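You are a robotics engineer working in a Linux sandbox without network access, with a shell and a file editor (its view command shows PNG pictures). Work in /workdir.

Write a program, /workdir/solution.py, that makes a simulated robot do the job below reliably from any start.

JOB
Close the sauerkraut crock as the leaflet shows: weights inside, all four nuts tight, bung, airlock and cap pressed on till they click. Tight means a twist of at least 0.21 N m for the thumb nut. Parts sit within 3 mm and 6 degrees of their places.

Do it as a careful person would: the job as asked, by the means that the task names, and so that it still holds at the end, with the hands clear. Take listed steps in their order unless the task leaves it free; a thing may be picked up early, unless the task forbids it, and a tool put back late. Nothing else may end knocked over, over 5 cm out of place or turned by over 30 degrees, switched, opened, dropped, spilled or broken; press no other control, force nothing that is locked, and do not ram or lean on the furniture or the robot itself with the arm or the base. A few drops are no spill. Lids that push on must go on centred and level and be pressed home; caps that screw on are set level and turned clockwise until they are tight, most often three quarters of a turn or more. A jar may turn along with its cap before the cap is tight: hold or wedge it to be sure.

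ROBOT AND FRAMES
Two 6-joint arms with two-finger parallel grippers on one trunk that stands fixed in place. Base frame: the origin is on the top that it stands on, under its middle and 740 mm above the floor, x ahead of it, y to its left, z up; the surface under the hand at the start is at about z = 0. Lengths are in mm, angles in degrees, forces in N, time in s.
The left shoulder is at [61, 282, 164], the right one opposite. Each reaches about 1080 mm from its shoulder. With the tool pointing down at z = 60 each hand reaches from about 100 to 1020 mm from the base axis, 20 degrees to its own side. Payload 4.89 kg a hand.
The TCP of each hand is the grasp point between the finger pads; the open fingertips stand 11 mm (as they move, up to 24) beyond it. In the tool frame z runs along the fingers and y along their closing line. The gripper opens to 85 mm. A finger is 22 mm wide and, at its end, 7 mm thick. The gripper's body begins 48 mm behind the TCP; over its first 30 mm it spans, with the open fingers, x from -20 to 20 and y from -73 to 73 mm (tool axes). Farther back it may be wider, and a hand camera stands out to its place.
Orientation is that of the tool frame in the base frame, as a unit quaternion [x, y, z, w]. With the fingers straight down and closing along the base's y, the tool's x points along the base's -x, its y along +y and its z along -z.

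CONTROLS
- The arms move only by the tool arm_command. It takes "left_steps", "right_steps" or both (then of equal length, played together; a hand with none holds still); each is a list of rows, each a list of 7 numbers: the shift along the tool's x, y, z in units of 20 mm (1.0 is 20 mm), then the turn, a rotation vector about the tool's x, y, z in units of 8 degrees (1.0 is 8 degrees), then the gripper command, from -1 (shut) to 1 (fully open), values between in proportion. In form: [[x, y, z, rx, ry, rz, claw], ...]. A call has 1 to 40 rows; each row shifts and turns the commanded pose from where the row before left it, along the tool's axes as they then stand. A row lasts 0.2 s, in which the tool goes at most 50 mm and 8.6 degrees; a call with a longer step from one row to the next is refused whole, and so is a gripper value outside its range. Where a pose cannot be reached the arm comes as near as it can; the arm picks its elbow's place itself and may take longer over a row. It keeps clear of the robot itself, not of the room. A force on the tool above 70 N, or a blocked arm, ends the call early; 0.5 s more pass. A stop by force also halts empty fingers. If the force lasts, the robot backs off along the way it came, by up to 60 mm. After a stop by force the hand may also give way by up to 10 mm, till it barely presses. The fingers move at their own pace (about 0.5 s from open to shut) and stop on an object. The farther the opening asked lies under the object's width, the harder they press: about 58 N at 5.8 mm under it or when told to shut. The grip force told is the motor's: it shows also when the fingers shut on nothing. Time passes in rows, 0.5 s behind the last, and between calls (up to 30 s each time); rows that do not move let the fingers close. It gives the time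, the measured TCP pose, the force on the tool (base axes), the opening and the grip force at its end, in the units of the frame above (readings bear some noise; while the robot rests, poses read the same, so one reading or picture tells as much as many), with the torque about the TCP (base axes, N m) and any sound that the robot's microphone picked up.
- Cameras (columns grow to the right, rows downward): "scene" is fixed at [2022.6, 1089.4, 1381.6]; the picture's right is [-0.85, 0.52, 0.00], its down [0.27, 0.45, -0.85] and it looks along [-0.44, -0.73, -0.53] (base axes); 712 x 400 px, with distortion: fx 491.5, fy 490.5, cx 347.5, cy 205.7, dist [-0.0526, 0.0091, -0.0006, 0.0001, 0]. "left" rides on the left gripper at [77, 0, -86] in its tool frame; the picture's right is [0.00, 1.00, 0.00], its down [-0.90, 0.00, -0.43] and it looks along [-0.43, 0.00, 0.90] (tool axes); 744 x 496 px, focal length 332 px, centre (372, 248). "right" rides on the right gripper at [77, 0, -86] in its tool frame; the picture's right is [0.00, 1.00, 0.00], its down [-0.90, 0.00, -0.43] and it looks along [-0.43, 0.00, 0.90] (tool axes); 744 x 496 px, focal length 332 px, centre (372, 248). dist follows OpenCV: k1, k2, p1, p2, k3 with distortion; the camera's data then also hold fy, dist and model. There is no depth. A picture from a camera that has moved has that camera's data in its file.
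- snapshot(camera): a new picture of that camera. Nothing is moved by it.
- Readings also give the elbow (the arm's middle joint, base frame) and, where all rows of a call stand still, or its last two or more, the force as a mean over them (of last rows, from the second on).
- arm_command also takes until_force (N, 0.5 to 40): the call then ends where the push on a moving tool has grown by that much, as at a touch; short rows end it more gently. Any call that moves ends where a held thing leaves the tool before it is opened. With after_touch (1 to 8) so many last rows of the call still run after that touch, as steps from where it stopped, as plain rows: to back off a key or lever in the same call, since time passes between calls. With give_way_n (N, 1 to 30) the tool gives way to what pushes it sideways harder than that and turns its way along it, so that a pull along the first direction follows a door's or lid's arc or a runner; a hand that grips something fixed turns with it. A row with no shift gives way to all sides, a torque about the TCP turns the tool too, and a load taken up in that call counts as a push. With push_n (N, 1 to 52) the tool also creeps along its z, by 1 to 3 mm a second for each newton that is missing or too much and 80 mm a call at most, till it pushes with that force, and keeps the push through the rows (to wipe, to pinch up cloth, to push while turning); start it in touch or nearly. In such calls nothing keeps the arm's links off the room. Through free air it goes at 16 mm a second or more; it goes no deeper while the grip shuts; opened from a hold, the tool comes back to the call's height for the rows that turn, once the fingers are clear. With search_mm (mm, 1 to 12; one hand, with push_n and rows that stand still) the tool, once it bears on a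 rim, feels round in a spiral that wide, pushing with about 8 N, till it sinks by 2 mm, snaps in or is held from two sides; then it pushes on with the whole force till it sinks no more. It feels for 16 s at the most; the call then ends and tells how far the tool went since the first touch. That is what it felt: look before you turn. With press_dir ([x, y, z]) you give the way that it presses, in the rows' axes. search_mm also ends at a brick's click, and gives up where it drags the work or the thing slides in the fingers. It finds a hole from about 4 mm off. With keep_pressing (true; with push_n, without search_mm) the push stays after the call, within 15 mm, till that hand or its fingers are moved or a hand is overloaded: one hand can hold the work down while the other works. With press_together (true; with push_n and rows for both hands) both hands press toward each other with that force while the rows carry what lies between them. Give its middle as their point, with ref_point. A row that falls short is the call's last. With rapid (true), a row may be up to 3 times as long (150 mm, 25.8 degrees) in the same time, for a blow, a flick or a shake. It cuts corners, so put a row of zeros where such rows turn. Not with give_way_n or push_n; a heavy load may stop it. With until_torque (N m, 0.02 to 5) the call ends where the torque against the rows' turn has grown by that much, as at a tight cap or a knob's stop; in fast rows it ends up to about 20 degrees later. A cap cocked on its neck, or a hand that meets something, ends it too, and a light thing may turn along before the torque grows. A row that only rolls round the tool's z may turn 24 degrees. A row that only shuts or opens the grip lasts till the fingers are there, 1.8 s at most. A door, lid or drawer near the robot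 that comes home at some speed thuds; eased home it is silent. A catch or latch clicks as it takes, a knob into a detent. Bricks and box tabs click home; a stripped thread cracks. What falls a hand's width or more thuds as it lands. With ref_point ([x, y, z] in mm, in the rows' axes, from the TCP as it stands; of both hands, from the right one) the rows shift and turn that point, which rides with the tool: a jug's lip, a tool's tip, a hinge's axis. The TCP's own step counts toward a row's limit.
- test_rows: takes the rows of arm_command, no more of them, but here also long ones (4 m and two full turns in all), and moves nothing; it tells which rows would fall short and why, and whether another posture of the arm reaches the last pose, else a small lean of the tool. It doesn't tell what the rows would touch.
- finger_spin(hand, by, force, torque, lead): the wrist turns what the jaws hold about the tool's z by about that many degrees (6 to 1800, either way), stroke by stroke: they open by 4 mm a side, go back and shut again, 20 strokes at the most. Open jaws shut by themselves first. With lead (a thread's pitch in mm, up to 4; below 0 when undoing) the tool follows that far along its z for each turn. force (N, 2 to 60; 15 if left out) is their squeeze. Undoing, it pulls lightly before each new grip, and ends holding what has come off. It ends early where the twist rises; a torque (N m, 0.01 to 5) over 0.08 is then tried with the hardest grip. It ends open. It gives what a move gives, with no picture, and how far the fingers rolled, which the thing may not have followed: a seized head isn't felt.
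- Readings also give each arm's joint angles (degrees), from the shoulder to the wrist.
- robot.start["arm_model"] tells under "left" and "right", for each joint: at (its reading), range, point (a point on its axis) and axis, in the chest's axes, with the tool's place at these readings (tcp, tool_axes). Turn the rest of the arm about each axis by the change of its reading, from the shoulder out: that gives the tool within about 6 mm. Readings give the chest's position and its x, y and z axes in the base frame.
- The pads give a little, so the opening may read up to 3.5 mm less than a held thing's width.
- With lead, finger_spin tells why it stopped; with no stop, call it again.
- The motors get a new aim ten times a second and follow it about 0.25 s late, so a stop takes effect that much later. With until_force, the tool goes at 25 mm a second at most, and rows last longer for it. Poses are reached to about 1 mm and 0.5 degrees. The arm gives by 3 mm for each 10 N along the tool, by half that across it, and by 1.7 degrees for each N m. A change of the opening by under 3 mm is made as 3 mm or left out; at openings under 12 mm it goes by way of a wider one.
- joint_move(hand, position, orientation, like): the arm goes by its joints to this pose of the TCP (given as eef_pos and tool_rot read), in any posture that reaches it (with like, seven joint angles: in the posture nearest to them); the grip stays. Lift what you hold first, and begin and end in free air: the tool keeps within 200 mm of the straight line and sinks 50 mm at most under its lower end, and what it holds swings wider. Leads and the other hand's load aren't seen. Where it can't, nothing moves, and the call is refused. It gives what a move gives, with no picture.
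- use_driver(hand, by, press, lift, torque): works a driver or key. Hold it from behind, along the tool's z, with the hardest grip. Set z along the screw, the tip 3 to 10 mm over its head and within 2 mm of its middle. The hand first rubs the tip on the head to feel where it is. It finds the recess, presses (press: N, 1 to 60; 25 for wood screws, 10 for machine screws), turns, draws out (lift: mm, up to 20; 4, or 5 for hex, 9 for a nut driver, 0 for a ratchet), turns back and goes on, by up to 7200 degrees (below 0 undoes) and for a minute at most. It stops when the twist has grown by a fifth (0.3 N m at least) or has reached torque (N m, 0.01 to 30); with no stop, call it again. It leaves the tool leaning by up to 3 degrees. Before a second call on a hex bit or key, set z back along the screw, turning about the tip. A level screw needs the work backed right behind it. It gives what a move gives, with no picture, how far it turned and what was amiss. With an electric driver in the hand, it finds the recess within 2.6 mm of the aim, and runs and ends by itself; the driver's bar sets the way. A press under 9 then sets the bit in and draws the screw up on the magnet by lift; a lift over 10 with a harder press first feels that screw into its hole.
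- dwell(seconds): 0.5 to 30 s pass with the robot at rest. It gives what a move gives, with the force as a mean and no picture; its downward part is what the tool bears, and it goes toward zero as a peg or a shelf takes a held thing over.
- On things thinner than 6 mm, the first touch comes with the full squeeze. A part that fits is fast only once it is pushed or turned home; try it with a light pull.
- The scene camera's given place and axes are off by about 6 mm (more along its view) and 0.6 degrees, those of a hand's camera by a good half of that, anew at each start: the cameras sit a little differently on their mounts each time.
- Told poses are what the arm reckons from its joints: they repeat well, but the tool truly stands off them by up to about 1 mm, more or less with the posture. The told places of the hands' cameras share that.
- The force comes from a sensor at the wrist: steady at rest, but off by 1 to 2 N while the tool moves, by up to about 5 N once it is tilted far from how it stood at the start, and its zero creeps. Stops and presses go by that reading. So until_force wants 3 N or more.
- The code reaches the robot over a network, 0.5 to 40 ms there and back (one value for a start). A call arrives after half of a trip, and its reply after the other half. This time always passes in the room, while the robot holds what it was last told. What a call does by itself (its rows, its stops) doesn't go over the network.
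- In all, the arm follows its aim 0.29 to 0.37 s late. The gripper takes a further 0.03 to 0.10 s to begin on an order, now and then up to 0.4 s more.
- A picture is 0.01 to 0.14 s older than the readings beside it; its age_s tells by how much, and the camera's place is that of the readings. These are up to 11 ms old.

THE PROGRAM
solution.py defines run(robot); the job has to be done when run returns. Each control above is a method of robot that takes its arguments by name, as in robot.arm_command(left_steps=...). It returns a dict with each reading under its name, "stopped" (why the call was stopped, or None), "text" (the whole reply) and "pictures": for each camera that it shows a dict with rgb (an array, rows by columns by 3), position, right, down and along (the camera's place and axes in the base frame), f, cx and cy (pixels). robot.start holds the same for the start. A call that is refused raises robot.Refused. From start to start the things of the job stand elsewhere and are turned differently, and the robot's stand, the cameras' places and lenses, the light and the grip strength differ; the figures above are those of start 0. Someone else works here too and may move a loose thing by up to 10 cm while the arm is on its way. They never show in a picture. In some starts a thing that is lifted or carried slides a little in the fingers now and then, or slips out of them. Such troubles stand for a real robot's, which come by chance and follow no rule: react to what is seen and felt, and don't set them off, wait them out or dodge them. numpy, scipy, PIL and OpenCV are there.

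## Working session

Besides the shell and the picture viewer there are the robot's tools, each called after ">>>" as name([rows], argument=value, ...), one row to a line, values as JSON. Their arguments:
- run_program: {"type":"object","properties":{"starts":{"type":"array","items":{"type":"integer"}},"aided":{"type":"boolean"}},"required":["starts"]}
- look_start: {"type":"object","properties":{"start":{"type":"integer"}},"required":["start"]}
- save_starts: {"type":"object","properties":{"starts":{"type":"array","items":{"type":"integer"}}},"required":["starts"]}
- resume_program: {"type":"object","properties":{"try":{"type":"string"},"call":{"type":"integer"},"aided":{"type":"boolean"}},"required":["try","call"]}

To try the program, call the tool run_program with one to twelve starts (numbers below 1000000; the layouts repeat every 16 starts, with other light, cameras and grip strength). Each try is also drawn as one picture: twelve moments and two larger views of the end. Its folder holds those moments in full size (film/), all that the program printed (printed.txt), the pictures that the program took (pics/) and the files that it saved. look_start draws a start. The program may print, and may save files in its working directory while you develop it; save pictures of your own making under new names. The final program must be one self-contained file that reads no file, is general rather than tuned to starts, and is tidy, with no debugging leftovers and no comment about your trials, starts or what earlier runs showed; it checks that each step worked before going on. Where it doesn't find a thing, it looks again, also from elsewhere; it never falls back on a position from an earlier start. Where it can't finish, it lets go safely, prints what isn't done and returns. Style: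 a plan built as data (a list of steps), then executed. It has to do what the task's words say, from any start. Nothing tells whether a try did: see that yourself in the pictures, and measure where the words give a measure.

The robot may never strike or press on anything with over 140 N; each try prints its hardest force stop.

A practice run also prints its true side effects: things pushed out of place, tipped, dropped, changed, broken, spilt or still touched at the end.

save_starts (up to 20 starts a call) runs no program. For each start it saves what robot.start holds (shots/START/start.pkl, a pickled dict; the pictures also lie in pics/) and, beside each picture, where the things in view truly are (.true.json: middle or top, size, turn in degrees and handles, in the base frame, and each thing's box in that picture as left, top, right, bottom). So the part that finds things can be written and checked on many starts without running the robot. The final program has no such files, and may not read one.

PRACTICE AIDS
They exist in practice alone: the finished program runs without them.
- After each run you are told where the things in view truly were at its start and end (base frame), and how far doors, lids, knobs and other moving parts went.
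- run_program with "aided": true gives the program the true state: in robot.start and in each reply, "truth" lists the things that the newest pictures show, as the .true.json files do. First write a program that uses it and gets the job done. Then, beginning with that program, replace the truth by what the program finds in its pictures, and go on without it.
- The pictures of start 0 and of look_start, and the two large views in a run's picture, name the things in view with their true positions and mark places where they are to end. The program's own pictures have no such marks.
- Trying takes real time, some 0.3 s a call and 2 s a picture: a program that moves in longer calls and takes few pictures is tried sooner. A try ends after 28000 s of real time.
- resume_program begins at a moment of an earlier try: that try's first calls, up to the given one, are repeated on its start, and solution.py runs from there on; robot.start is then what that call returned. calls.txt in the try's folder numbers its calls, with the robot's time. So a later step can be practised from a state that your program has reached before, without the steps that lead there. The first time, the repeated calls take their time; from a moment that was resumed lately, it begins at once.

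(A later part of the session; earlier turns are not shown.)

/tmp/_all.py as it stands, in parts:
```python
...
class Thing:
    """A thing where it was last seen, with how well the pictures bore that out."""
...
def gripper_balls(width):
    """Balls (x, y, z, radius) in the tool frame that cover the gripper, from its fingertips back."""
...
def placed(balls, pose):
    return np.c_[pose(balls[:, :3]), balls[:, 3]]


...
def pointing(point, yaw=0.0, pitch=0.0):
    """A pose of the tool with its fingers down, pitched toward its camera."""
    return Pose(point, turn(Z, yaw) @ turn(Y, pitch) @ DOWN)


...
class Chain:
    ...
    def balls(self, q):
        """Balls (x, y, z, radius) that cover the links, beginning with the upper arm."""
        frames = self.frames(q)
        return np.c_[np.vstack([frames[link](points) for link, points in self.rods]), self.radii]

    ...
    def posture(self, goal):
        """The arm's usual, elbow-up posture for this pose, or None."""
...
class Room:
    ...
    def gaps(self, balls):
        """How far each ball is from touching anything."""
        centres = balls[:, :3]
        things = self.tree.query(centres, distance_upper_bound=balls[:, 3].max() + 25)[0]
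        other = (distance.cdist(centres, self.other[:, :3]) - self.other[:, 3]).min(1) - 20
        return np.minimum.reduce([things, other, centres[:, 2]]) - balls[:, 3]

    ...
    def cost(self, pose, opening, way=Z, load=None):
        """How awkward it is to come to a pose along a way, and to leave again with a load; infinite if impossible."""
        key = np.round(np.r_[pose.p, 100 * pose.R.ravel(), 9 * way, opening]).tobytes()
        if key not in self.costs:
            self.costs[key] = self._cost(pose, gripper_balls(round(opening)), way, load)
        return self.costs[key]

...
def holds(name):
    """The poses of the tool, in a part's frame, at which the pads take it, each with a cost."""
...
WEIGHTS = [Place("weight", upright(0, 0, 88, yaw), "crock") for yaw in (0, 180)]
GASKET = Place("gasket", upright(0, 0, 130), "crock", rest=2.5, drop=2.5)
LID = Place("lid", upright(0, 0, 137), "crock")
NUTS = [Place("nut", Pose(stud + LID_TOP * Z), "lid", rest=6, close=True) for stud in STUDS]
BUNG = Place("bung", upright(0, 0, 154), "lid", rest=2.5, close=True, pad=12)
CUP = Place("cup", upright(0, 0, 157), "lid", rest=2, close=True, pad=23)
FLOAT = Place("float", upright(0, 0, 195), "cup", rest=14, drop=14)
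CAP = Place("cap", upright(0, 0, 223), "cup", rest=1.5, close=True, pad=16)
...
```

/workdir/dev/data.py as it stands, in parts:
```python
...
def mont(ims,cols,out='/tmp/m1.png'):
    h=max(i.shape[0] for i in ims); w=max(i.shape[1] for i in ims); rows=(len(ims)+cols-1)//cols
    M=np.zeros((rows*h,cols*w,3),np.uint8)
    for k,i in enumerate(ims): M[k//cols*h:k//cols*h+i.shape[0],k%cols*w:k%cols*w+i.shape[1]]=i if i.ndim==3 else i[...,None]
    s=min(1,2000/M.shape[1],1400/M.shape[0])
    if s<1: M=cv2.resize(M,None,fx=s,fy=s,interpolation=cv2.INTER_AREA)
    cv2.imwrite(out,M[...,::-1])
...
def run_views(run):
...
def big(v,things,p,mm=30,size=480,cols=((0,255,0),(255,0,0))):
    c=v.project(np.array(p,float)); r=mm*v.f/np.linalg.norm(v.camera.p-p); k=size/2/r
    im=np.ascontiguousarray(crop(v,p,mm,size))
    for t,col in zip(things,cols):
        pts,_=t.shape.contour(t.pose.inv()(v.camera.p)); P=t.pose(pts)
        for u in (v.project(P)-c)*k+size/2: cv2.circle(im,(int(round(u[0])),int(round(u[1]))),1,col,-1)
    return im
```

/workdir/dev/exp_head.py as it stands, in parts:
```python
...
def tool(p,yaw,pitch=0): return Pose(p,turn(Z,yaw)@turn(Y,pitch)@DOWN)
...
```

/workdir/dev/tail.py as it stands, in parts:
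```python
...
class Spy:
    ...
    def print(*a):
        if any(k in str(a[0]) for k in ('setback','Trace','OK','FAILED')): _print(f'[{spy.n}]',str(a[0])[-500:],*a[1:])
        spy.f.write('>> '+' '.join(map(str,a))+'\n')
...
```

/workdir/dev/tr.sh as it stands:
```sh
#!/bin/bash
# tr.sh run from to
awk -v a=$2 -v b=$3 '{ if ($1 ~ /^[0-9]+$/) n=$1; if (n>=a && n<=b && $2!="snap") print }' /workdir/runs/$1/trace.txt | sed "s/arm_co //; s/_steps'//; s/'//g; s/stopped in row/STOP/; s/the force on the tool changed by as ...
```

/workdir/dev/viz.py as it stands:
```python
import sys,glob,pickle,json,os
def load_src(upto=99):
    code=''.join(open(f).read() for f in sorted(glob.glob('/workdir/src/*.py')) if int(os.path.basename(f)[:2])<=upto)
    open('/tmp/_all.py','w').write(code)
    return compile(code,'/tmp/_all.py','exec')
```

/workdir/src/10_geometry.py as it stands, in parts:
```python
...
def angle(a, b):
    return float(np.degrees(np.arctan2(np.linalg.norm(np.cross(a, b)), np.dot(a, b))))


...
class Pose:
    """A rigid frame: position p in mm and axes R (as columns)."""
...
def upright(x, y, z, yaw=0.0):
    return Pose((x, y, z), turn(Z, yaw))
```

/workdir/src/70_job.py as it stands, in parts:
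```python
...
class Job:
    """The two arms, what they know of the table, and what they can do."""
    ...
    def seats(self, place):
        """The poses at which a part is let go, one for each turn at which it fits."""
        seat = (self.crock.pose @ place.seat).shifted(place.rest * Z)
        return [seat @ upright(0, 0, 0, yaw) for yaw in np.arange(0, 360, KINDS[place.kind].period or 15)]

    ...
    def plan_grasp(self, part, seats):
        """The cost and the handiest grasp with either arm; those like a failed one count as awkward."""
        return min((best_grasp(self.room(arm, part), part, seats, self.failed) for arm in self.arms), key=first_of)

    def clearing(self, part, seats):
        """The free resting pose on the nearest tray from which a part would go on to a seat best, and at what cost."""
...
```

```bash
cd /workdir; cat dev/t_plan.py; python3 - <<'E'
import pickle,numpy as np
np.set_printoptions(suppress=True,precision=1,linewidth=200)
d=pickle.load(open('/workdir/runs/019_start9/state.pkl','rb'))[1][1]
for s in ('left','right'):
    m=d['start']['arm_model'][s]; print(s,'at',m['at'],'\n range',m['range'],'\n pts',m['point'])
E
```

```text
import os
exec(open('/workdir/dev/data.py').read())
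import time
class Fake:
    """kinematic stand-in for the robot"""
    def __init__(s,n): s.start=pickle.load(open(f'/workdir/shots/{n}/start.pkl','rb'))
def things_of(s):
    f=f'/tmp/cache/things{s}.pkl'
    if not os.path.exists(f):
        V,T=calibrated(s); known=[]
        for names in (['leaflet'],['crock'],*STOCK):
            W=[v for v in V if (v.tag=='leaflet')==(names==['leaflet']) and (v.tag!='near' or 'cup' in names)]
            known+=choose([c for name in names for c in find(name,W,known)],known)
        pickle.dump([(t.kind,t.pose.p,t.pose.R,t.score) for t in known],open(f,'wb'))
    return [Thing(k,Pose(p,R),sc) for k,p,R,sc in pickle.load(open(f,'rb'))]
WORST=[0]
def follow(arm,poses):
    for p in poses:
        q=arm.chain.solve(p,arm.q)
        assert arm.chain.allows(q,-2),(q,p.p)
        arm.q=q
        WORST[0]=min(WORST[0],LEAF.gaps(arm.chain.balls(q))[:11].min())
    arm.pose=arm.measured=poses[-1]
Arm.follow=follow
Arm.look=lambda arm:None
for s in map(int,sys.argv[1:]):
    job=Job(Fake(s)); TH=things_of(s); t0=time.time()
    LEAF=Room(job.arms[0],job.arms[1],[t for t in TH if t.kind=='leaflet'],0); LEAF.other=np.array([[0,0,1e4,1.]])
    for a in job.arms:
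        for p in (pointing((420,220*a.sign,400),0,45),pointing((500,290*a.sign,410),0,12)): job.travel(a,p)
        job.park(a)
    job.crock=[t for t in TH if t.kind=='crock'][0]; job.others=[t for t in TH if t.kind!='crock']
    out=[]
    for arm in job.arms:
        for side,slant,dist in ((170, 42, 320), (110, 30, 270), (45, 42, 320)): job.gaze(arm,job.crock.pose(90*Z),arm.sign*side,slant,dist)
    out.append(f'walk L{WORST[0]:.0f}'); 
    def approach(arm,pose): arm.width=85; job.travel(arm,pose); arm.glide(pose)
    job.approach=approach; job.recognise=lambda *a:None
    def take(g):
        a,part=g.arm,g.part; a.glide(g.hover); a.glide(g.pose); a.held,a.hold=part,part.pose.inv()@g.pose; a.width=KINDS[part.kind].grip.width; job.others.remove(part); a.glide(g.hover)
        txt.append(f'{a.side[0]}'+(f' t{angle(g.pose.axis,-Z):.0f}' if angle(g.pose.axis,-Z)>7 else '')+(f' z{a.hold.p[2]:.0f}' if part.kind=='cup' else '')); return a
    job.take=take
    Arm.feel=lambda arm,goal,force,shift=5: arm.glide(goal.shifted(4*Z*(shift==3)))
    Arm.grip=lambda arm,w:None
    for place in [*WEIGHTS,GASKET,LID,*NUTS,BUNG,CUP,FLOAT,CAP]:
        WORST[0]=0; txt=[]
        try:
            a=job.fetch(place)
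            c2,pose=best_seat(job.room(a),place.kind,a.hold,job.seats(place))
            hover=pose.shifted((job.top+14-(pose@a.hold.inv()).p[2])*Z)
            job.travel(a,hover.shifted(40*Z-35*hover.R[:,0])); a.glide(hover); a.glide(pose); a.held=None; a.glide(pose.shifted(70*Z))
        except Setback as e:
            txt.append(f'!!{e}')
            for a in job.arms: a.held=None
        job.fitted[place]=Thing(place.kind,job.crock.pose@place.seat)
        out.append(f'{place.kind[:3]} {">".join(txt)}'+(f'/{angle(pose.axis,-Z):.0f}' if angle(pose.axis,-Z)>7 else '')+(f' L{WORST[0]:.0f}' if WORST[0]<0 else ''))
    WORST[0]=0
    print(s,'|'.join(out),f'{time.time()-t0:.0f}s',flush=True)
left at [2.61, -20.57, 0.0, 100.15, 79.51, 89.98, 2.62] 
 range [[-170.0, 170.0], [-95.0, 112.0], [0.0, 0.0], [2.0, 164.0], [-66.0, 273.0], [-170.0, 170.0], [-175.0, 175.0]] 
 pts [[60.0, 420.0, 0.0], [53.7, 282.1, 0.0], [53.7, 282.1, 0.0], [-89.5, 419.8, 397.9], [295.7, 402.3, 468.8], [289.9, 275.4, 468.8], [389.6, 270.8, 368.7]]
right at [24.55, 2.25, 0.0, 84.83, 87.23, 90.04, 24.55] 
 range [[-170.0, 170.0], [-95.0, 112.0], [0.0, 0.0], [2.0, 164.0], [-66.0, 273.0], [-170.0, 170.0], [-175.0, 175.0]] 
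 pts [[60.0, -420.0, 0.0], [2.7, -294.5, 0.0], [2.7, -294.5, 0.0], [72.3, -406.7, 424.7], [428.4, -244.0, 444.6], [375.6, -128.5, 444.6], [466.8, -86.9, 344.9]]
```

```bash
cd /workdir; cat >> dev/data.py <<'E'
def job_of(run,step):
    n,d=pickle.load(open(f'/workdir/runs/{run}/state.pkl','rb'))[step]
    class F: start=pickle.load(open('/workdir/shots/0/start.pkl','rb'))
    F.start.update(d['start']); job=Job(F); PL=[*WEIGHTS,GASKET,LID,*NUTS,BUNG,CUP,FLOAT,CAP]
    for a,e in zip(job.arms,d['arms']):
        a.mount,a.camera,a.opening=Pose(*e['mount']),Pose(*e['camera']),e['opening']
        a.pose=a.measured=pointing((290,310*a.sign,650)); a.q=a.chain.posture(a.pose); a.parked=a.bulk
    job.crock=Thing('crock',Pose(*d['crock'])); job.others=[Thing(k,Pose(*p),sc) for k,p,sc in d['others']]
    job.fitted={PL[i]:Thing(PL[i].kind,Pose(*p)) for i,p in d['fitted']}; job.calibrated=True
    return job
E
cat > dev/t_cup.py <<'E'
from data import *
import time
job=job_of(sys.argv[1],11); cup=[t for t in job.others if t.kind=='cup'][0]; print(cup.middle,cup.pose.axis)
for arm in job.arms:
    room=job.room(arm,cup); out=[]
    for extra,hold in holds('cup'):
        pose=cup.pose@hold
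        if angle(pose.axis,-Z)>62: continue
        q=arm.chain.posture(pose)
        if q is None: continue
        g=room.gaps(arm.chain.balls(q)); h=room.gaps(placed(gripper_balls(44),pose)).min()
        if h>0: out.append((round(g[:11].min()),round(g[11:].min()),round(angle(pose.axis,-Z)),round(angle(hold.axis,-Z)),extra,round(h),round(room.cost(pose,44,-pose.axis),1),round(q[0]),round(q[1])))
    print(arm.side,'upper,lower,lean,hold,extra,hand,cost,q0,q1'); 
    for o in sorted(out,reverse=True)[:8]: print('  ',o)
t=time.time(); print(job.plan_grasp(cup,job.seats(CUP))[0],time.time()-t); later,rest=job.clearing(cup,job.seats(CUP)); print(later,rest.p,rest.axis,time.time()-t)
print(job.plan_grasp(cup,[rest@upright(0,0,0,y) for y in range(0,360,15)])[0],time.time()-t)
E
cd dev; python3 t_cup.py 019_start9; python3 t_cup.py 019_start5;  python3 t_cup.py 019_start0
```

```text
[100.  518.1  17. ] [-0.7 -0.7 -0. ]
left upper,lower,lean,hold,extra,hand,cost,q0,q1
right upper,lower,lean,hold,extra,hand,cost,q0,q1
   (104, -30, 15, 90, 2, 5, np.float64(inf), 76, 71)
   (104, -30, 15, 90, 2, 5, np.float64(inf), 76, 71)
   (104, -36, 15, 90, 0, 5, np.float64(inf), 76, 68)
   (104, -36, 15, 90, 0, 5, np.float64(inf), 76, 68)
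   (104, -74, 60, 30, 0, 6, inf, 89, 69)
   (104, -76, 30, 60, 4, 8, np.float64(inf), 83, 66)
   (104, -76, 30, 60, 4, 8, np.float64(inf), 83, 66)
   (104, -77, 60, 30, 2, 6, inf, 88, 70)
inf 1.846670150756836
11.077630716505094 [526.  315.5  21. ] [ 0.5 -0.9  0. ] 36.484986305236816
inf 38.374008893966675
[560.4 455.4  21. ] [-0.9  0.4 -0. ]
left upper,lower,lean,hold,extra,hand,cost,q0,q1
   (11, 43, 60, 30, 0, 6, np.float64(8.7), -50, 39)
   (8, 37, 60, 30, 2, 6, np.float64(8.8), -47, 40)
   (5, 125, 47, 45, 0, 1, np.float64(6.7), -45, 20)
   (5, 125, 47, 45, 0, 1, np.float64(6.2), -45, 20)
   (5, 32, 60, 30, 4, 6, np.float64(9.1), -45, 40)
   (2, 123, 47, 45, 2, 0, np.float64(7.2), -44, 21)
   (2, 123, 47, 45, 2, 0, np.float64(6.7), -44, 21)
   (1, 120, 47, 45, 4, 0, np.float64(7.7), -42, 22)
right upper,lower,lean,hold,extra,hand,cost,q0,q1
11.602434810754787 2.474968671798706
11.217150846470192 [451.5 343.4  21. ] [ 0.5 -0.9  0. ] 37.463407039642334
9.79251305757181 39.757267475128174
[538.9 346.2  21. ] [0.9 0.4 0. ]
left upper,lower,lean,hold,extra,hand,cost,q0,q1
   (5, 125, 47, 45, 0, 0, np.float64(6.4), -17, 35)
   (4, 125, 47, 45, 2, 0, np.float64(6.6), -17, 34)
   (3, 191, 15, 90, 4, 5, np.float64(3.4), 1, 17)
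   (3, 191, 15, 90, 4, 5, np.float64(2.0), 1, 17)
   (3, 125, 47, 45, 4, 0, np.float64(6.8), -16, 32)
   (1, 191, 15, 90, 2, 5, np.float64(4.0), 0, 18)
   (1, 191, 15, 90, 2, 5, np.float64(2.6), 0, 18)
   (1, 161, 33, 60, 0, 1, np.float64(5.7), -17, 26)
right upper,lower,lean,hold,extra,hand,cost,q0,q1
   (1, 191, 15, 90, 4, 5, np.float64(inf), 46, 60)
   (1, 191, 15, 90, 4, 5, np.float64(inf), 46, 60)
   (-7, 191, 15, 90, 2, 5, np.float64(inf), 46, 62)
   (-7, 191, 15, 90, 2, 5, np.float64(inf), 46, 62)
   (-18, 191, 15, 90, 0, 5, np.float64(inf), 45, 64)
   (-18, 191, 15, 90, 0, 5, np.float64(inf), 45, 64)
   (-23, 199, 0, 90, 4, 12, np.float64(inf), 50, 67)
   (-23, 199, 0, 90, 4, 12, np.float64(inf), 50, 67)
11.687682473762786 2.2400858402252197
11.232330831070017 [541.6 263.5  21. ] [-1.  0.  0.] 36.9511353969574
15.907402461613007 39.35572385787964
```

```bash
cd /workdir; cat > dev/t_cupview.py <<'E'
from data import *
import re
def truth_at(run,name,n):
    last=None;k=0
    for l in open(f'/workdir/runs/{run}/trace.txt'):
        m=re.match(r'(\d+) ',l)
        if m: k=int(m[1])
        if k>n: break
        if l.startswith('      T '+name): last=l
    return last
def calls(run,pat):
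    k=0;out=[]
    for l in open(f'/workdir/runs/{run}/trace.txt'):
        m=re.match(r'(\d+) ',l)
        if m: k=int(m[1])
        if re.search(pat,l): out.append(k)
    return out
if __name__=='__main__':
  ims=[]
  for run in ('019_start0','019_start5'):
    R=run_views(run); job=job_of(run,12); cup=job.fitted[CUP]
    n=calls(run,'cup: off by \[ ?-?\d\.')[-1]
    for k in (n-2 if n-2 in R else n-3,n): ims.append(big(R[k](),[cup],cup.middle,55,480))
    ns=[k for k in R if R[k].held=='cup']
    for k in (ns[0]-1 if ns[0]-1 in R else max(j for j in R if j<ns[0]),ns[-1]):
        v=R[k](); t=v.held or R[ns[0]]().held; ims.append(big(v,[v.held] if v.held else [],(v.held.middle if v.held else v.tool(Z*5)),55,480))
  R=run_views('019_start5'); job=job_of('019_start5',12); cup=job.fitted[CUP]
  for k in (569,571,579,581):
    k=max(j for j in R if j<=k); ims.append(big(R[k](),[cup],cup.pose(70*Z),45,480))
  mont(ims,4)
E
cd dev; python3 t_cupview.py
```

```text
/workdir/dev/t_cupview.py:22: SyntaxWarning: invalid escape sequence '\['
  n=calls(run,'cup: off by \[ ?-?\d\.')[-1]
```

View /tmp/m1.png

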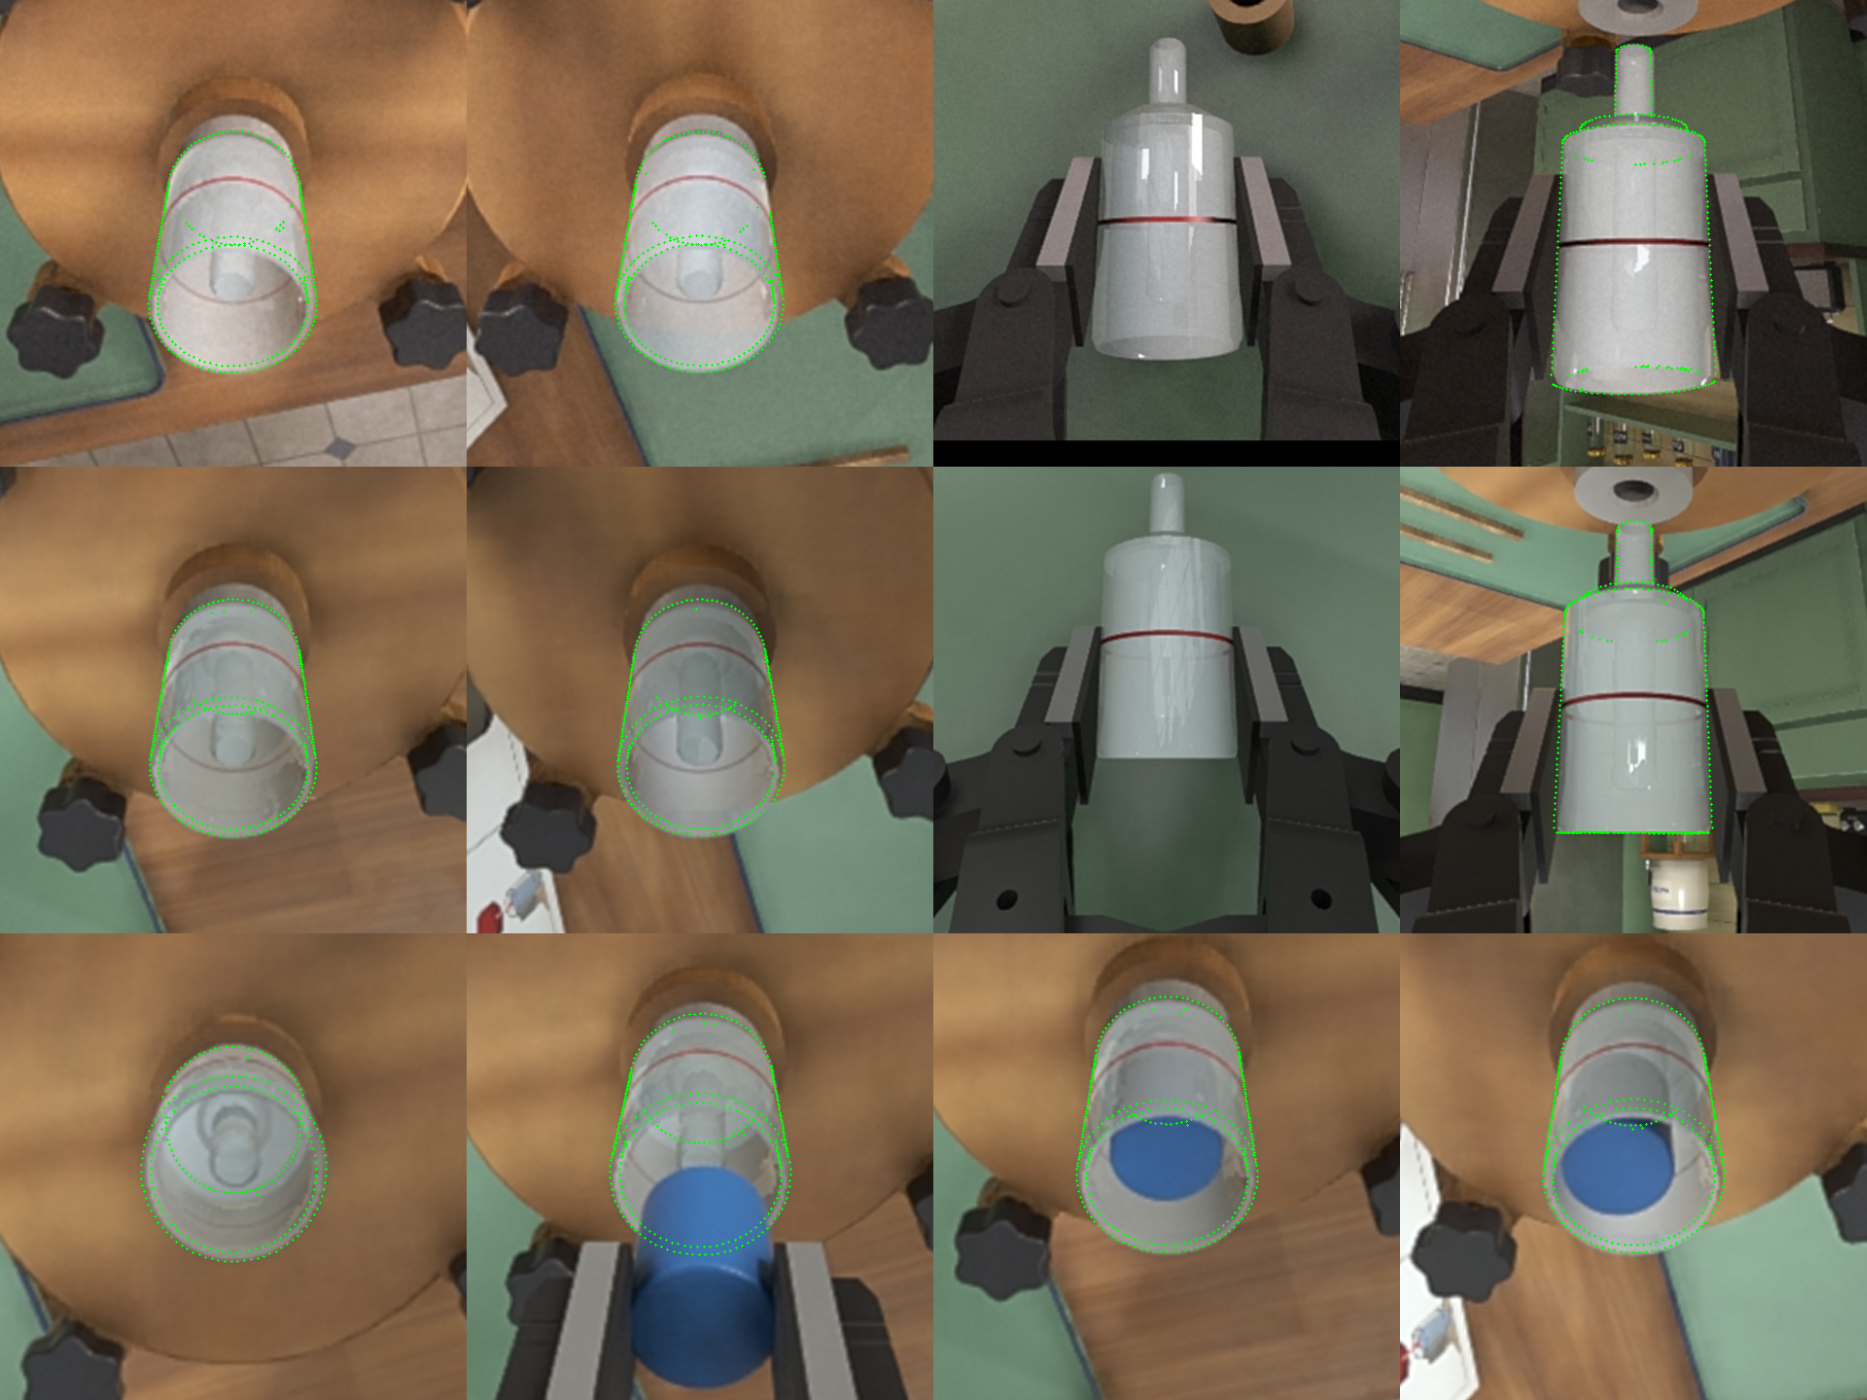

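```bash
cd /workdir; cat > dev/t_fl.py <<'E'
from data import *
for run in ('019_start0','019_start5','019_start9','019_start13'):
    job=job_of(run,12); R=run_views(run); ns=[k for k in R if R[k].held=='float']; v=R[ns[-1]]()
    print(run,'cup believed',job.fitted[CUP].pose.p,'tool',v.tool.p,'toolx',v.tool.R[:,0],'float by grasp-time hold',v.held.pose.p, round(v.held.pose.tilt,1))
    os.system(f'/workdir/dev/tr.sh {run} {ns[-1]-1} {ns[-1]+4} | grep -E "T airlock fl|in hand|track|t=" | cut -c1-90')
E
cd dev; python3 t_fl.py
```

```text
568 t=1747.1 {left: 3} p=[504.1,37.7,292.6] w=21.6 g=57.7 [0.4,-0.4,-0.2] 
      T airlock float [504.0,38.0,261.0] yaw 173.0 tilt 0 z [245.0,276.0]
>>   in hand [-0.5 -0.1  0.9 -0.4  1.7  0.1] (0.76)
>>   track cup [ 0.  -0.1  2.8] (0.47)
570 t=1748.0 {left: 1} p=[501.9,37.8,292.5] w=21.6 g=57.6 [0.5,-0.1,-0.4] 
      T airlock float [503.0,37.0,261.0] yaw 173.0 tilt 2 z [245.0,276.0]
571 t=1750.7 {left: 10,uf: 4} p=[502.1,37.5,265.4] w=21.6 g=57.2 [0.1,-0.2,-0.1] 
      T airlock float [503.0,37.0,234.0] yaw 173.0 tilt 1 z [218.0,250.0]
572 t=1752.6 {left: 7,uf: 4} p=[501.4,37.7,256.0] w=21.6 g=57.8 [-0.4,-0.6,0.4] STOP 7 (le
      T airlock float [502.0,37.0,224.0] yaw 173.0 tilt 1 z [208.0,240.0]
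573 t=1753.6 {left: 1} p=[501.4,37.7,256.0] w=31.9 g=0.1 [-0.2,-0.4,-0.2] 
      T airlock float [502.0,38.0,211.0] yaw 176.0 tilt 0 z [195.0,226.0]
570 t=1810.7 {left: 3} p=[433.9,84.0,293.3] w=21.6 g=58.9 [0.2,0.6,0.5] 
      T airlock float [435.0,85.0,261.0] yaw 78.0 tilt 0 z [246.0,277.0]
>>   in hand [-1.  -0.1  1.8 -0.3  1.3  0.2] (0.76)
>>   track cup [-0.3  0.1  0.9] (0.41)
572 t=1811.7 {left: 1} p=[430.3,84.1,292.8] w=21.6 g=58.7 [0.0,0.7,-0.4] 
      T airlock float [431.0,84.0,261.0] yaw 79.0 tilt 1 z [245.0,277.0]
573 t=1814.3 {left: 10,uf: 4} p=[429.9,84.5,266.0] w=21.6 g=59.0 [-0.6,0.6,0.7] 
      T airlock float [431.0,85.0,234.0] yaw 79.0 tilt 1 z [218.0,250.0]
574 t=1816.3 {left: 7,uf: 4} p=[430.1,84.3,256.9] w=21.6 g=58.8 [-0.3,0.1,1.6] STOP 7 (lef
      T airlock float [431.0,85.0,225.0] yaw 79.0 tilt 1 z [209.0,241.0]
575 t=1817.4 {left: 1} p=[430.1,84.3,256.8] w=32.4 g=0.1 [-0.4,0.3,0.5] 
      T airlock float [431.0,84.0,211.0] yaw 81.0 tilt 0 z [195.0,226.0]
662 t=2081.6 {left: 3} p=[404.0,74.4,293.2] w=21.9 g=58.5 [-0.4,0.2,-0.2] hardest press of
      T airlock float [405.0,74.0,262.0] yaw 168.0 tilt 0 z [247.0,278.0]
>>   in hand [-0.3 -0.1  0.4 -0.2 -0.3  0.1] (0.77)
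>>   track cup [-1.7 -0.2  1.5] (0.52)
664 t=2082.5 {left: 1} p=[402.2,74.9,293.2] w=21.9 g=59.0 [-0.4,0.3,-0.9] hardest press of
      T airlock float [402.0,74.0,262.0] yaw 168.0 tilt 0 z [246.0,278.0]
665 t=2085.2 {left: 10,uf: 4} p=[402.3,74.1,263.8] w=21.9 g=58.9 [0.0,0.6,-0.3] hardest pr
      T airlock float [402.0,74.0,233.0] yaw 168.0 tilt 0 z [217.0,248.0]
666 t=2087.2 {left: 7,uf: 4} p=[402.5,73.8,255.9] w=21.9 g=58.3 [-0.7,0.5,0.6] hardest pre
      T airlock float [403.0,73.0,225.0] yaw 168.0 tilt 0 z [209.0,240.0]
667 t=2088.2 {left: 1} p=[402.5,73.8,255.8] w=32.1 g=0.2 [-0.4,1.0,-0.4] hardest press of 
      T airlock float [403.0,73.0,211.0] yaw 169.0 tilt 0 z [195.0,226.0]
555 t=1794.0 {left: 3} p=[487.3,42.6,293.1] w=22.1 g=47.0 [0.8,0.3,0.1] 
      T airlock float [488.0,43.0,262.0] yaw 39.0 tilt 0 z [246.0,278.0]
>>   in hand [-0.5 -0.1  0.8 -0.2  0.9  0.1] (0.75)
>>   track cup [ 0.2 -0.1 -0.1] (0.51)
557 t=1795.0 {left: 1} p=[487.3,42.5,292.6] w=22.1 g=47.4 [0.8,0.4,0.3] 
558 t=1797.7 {left: 10,uf: 4} p=[487.5,42.5,263.7] w=22.1 g=46.9 [0.5,0.8,0.2] 
      T airlock float [487.0,43.0,233.0] yaw 40.0 tilt 1 z [217.0,248.0]
559 t=1799.7 {left: 7,uf: 4} p=[487.7,42.4,256.0] w=22.1 g=46.8 [0.5,0.7,0.9] STOP 7 (left
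      T airlock float [488.0,43.0,225.0] yaw 40.0 tilt 1 z [209.0,241.0]
560 t=1800.8 {left: 1} p=[487.7,42.4,256.0] w=31.6 g=0.2 [0.7,0.6,0.0] 
      T airlock float [488.0,43.0,211.0] yaw 39.0 tilt 0 z [195.0,226.0]
019_start0 cup believed [503.2  37.  157. ] tool [503.9  37.7 292.4] toolx [-0.9  0.5 -0. ] float by grasp-time hold [503.8  37.9 245.3] 0.1
019_start5 cup believed [434.2  83.1 157. ] tool [434.5  83.8 293.2] toolx [-0.9  0.3 -0. ] float by grasp-time hold [435.7  83.6 245.9] 0.4
019_start9 cup believed [402.6  73.7 157. ] tool [404.1  74.  293.3] toolx [-0.8  0.5 -0. ] float by grasp-time hold [404.8  73.7 246.3] 0.2
019_start13 cup believed [487.9  42.1 157. ] tool [487.4  42.8 293.2] toolx [-0.6  0.8 -0. ] float by grasp-time hold [488.3  42.2 246.2] 0.5
```

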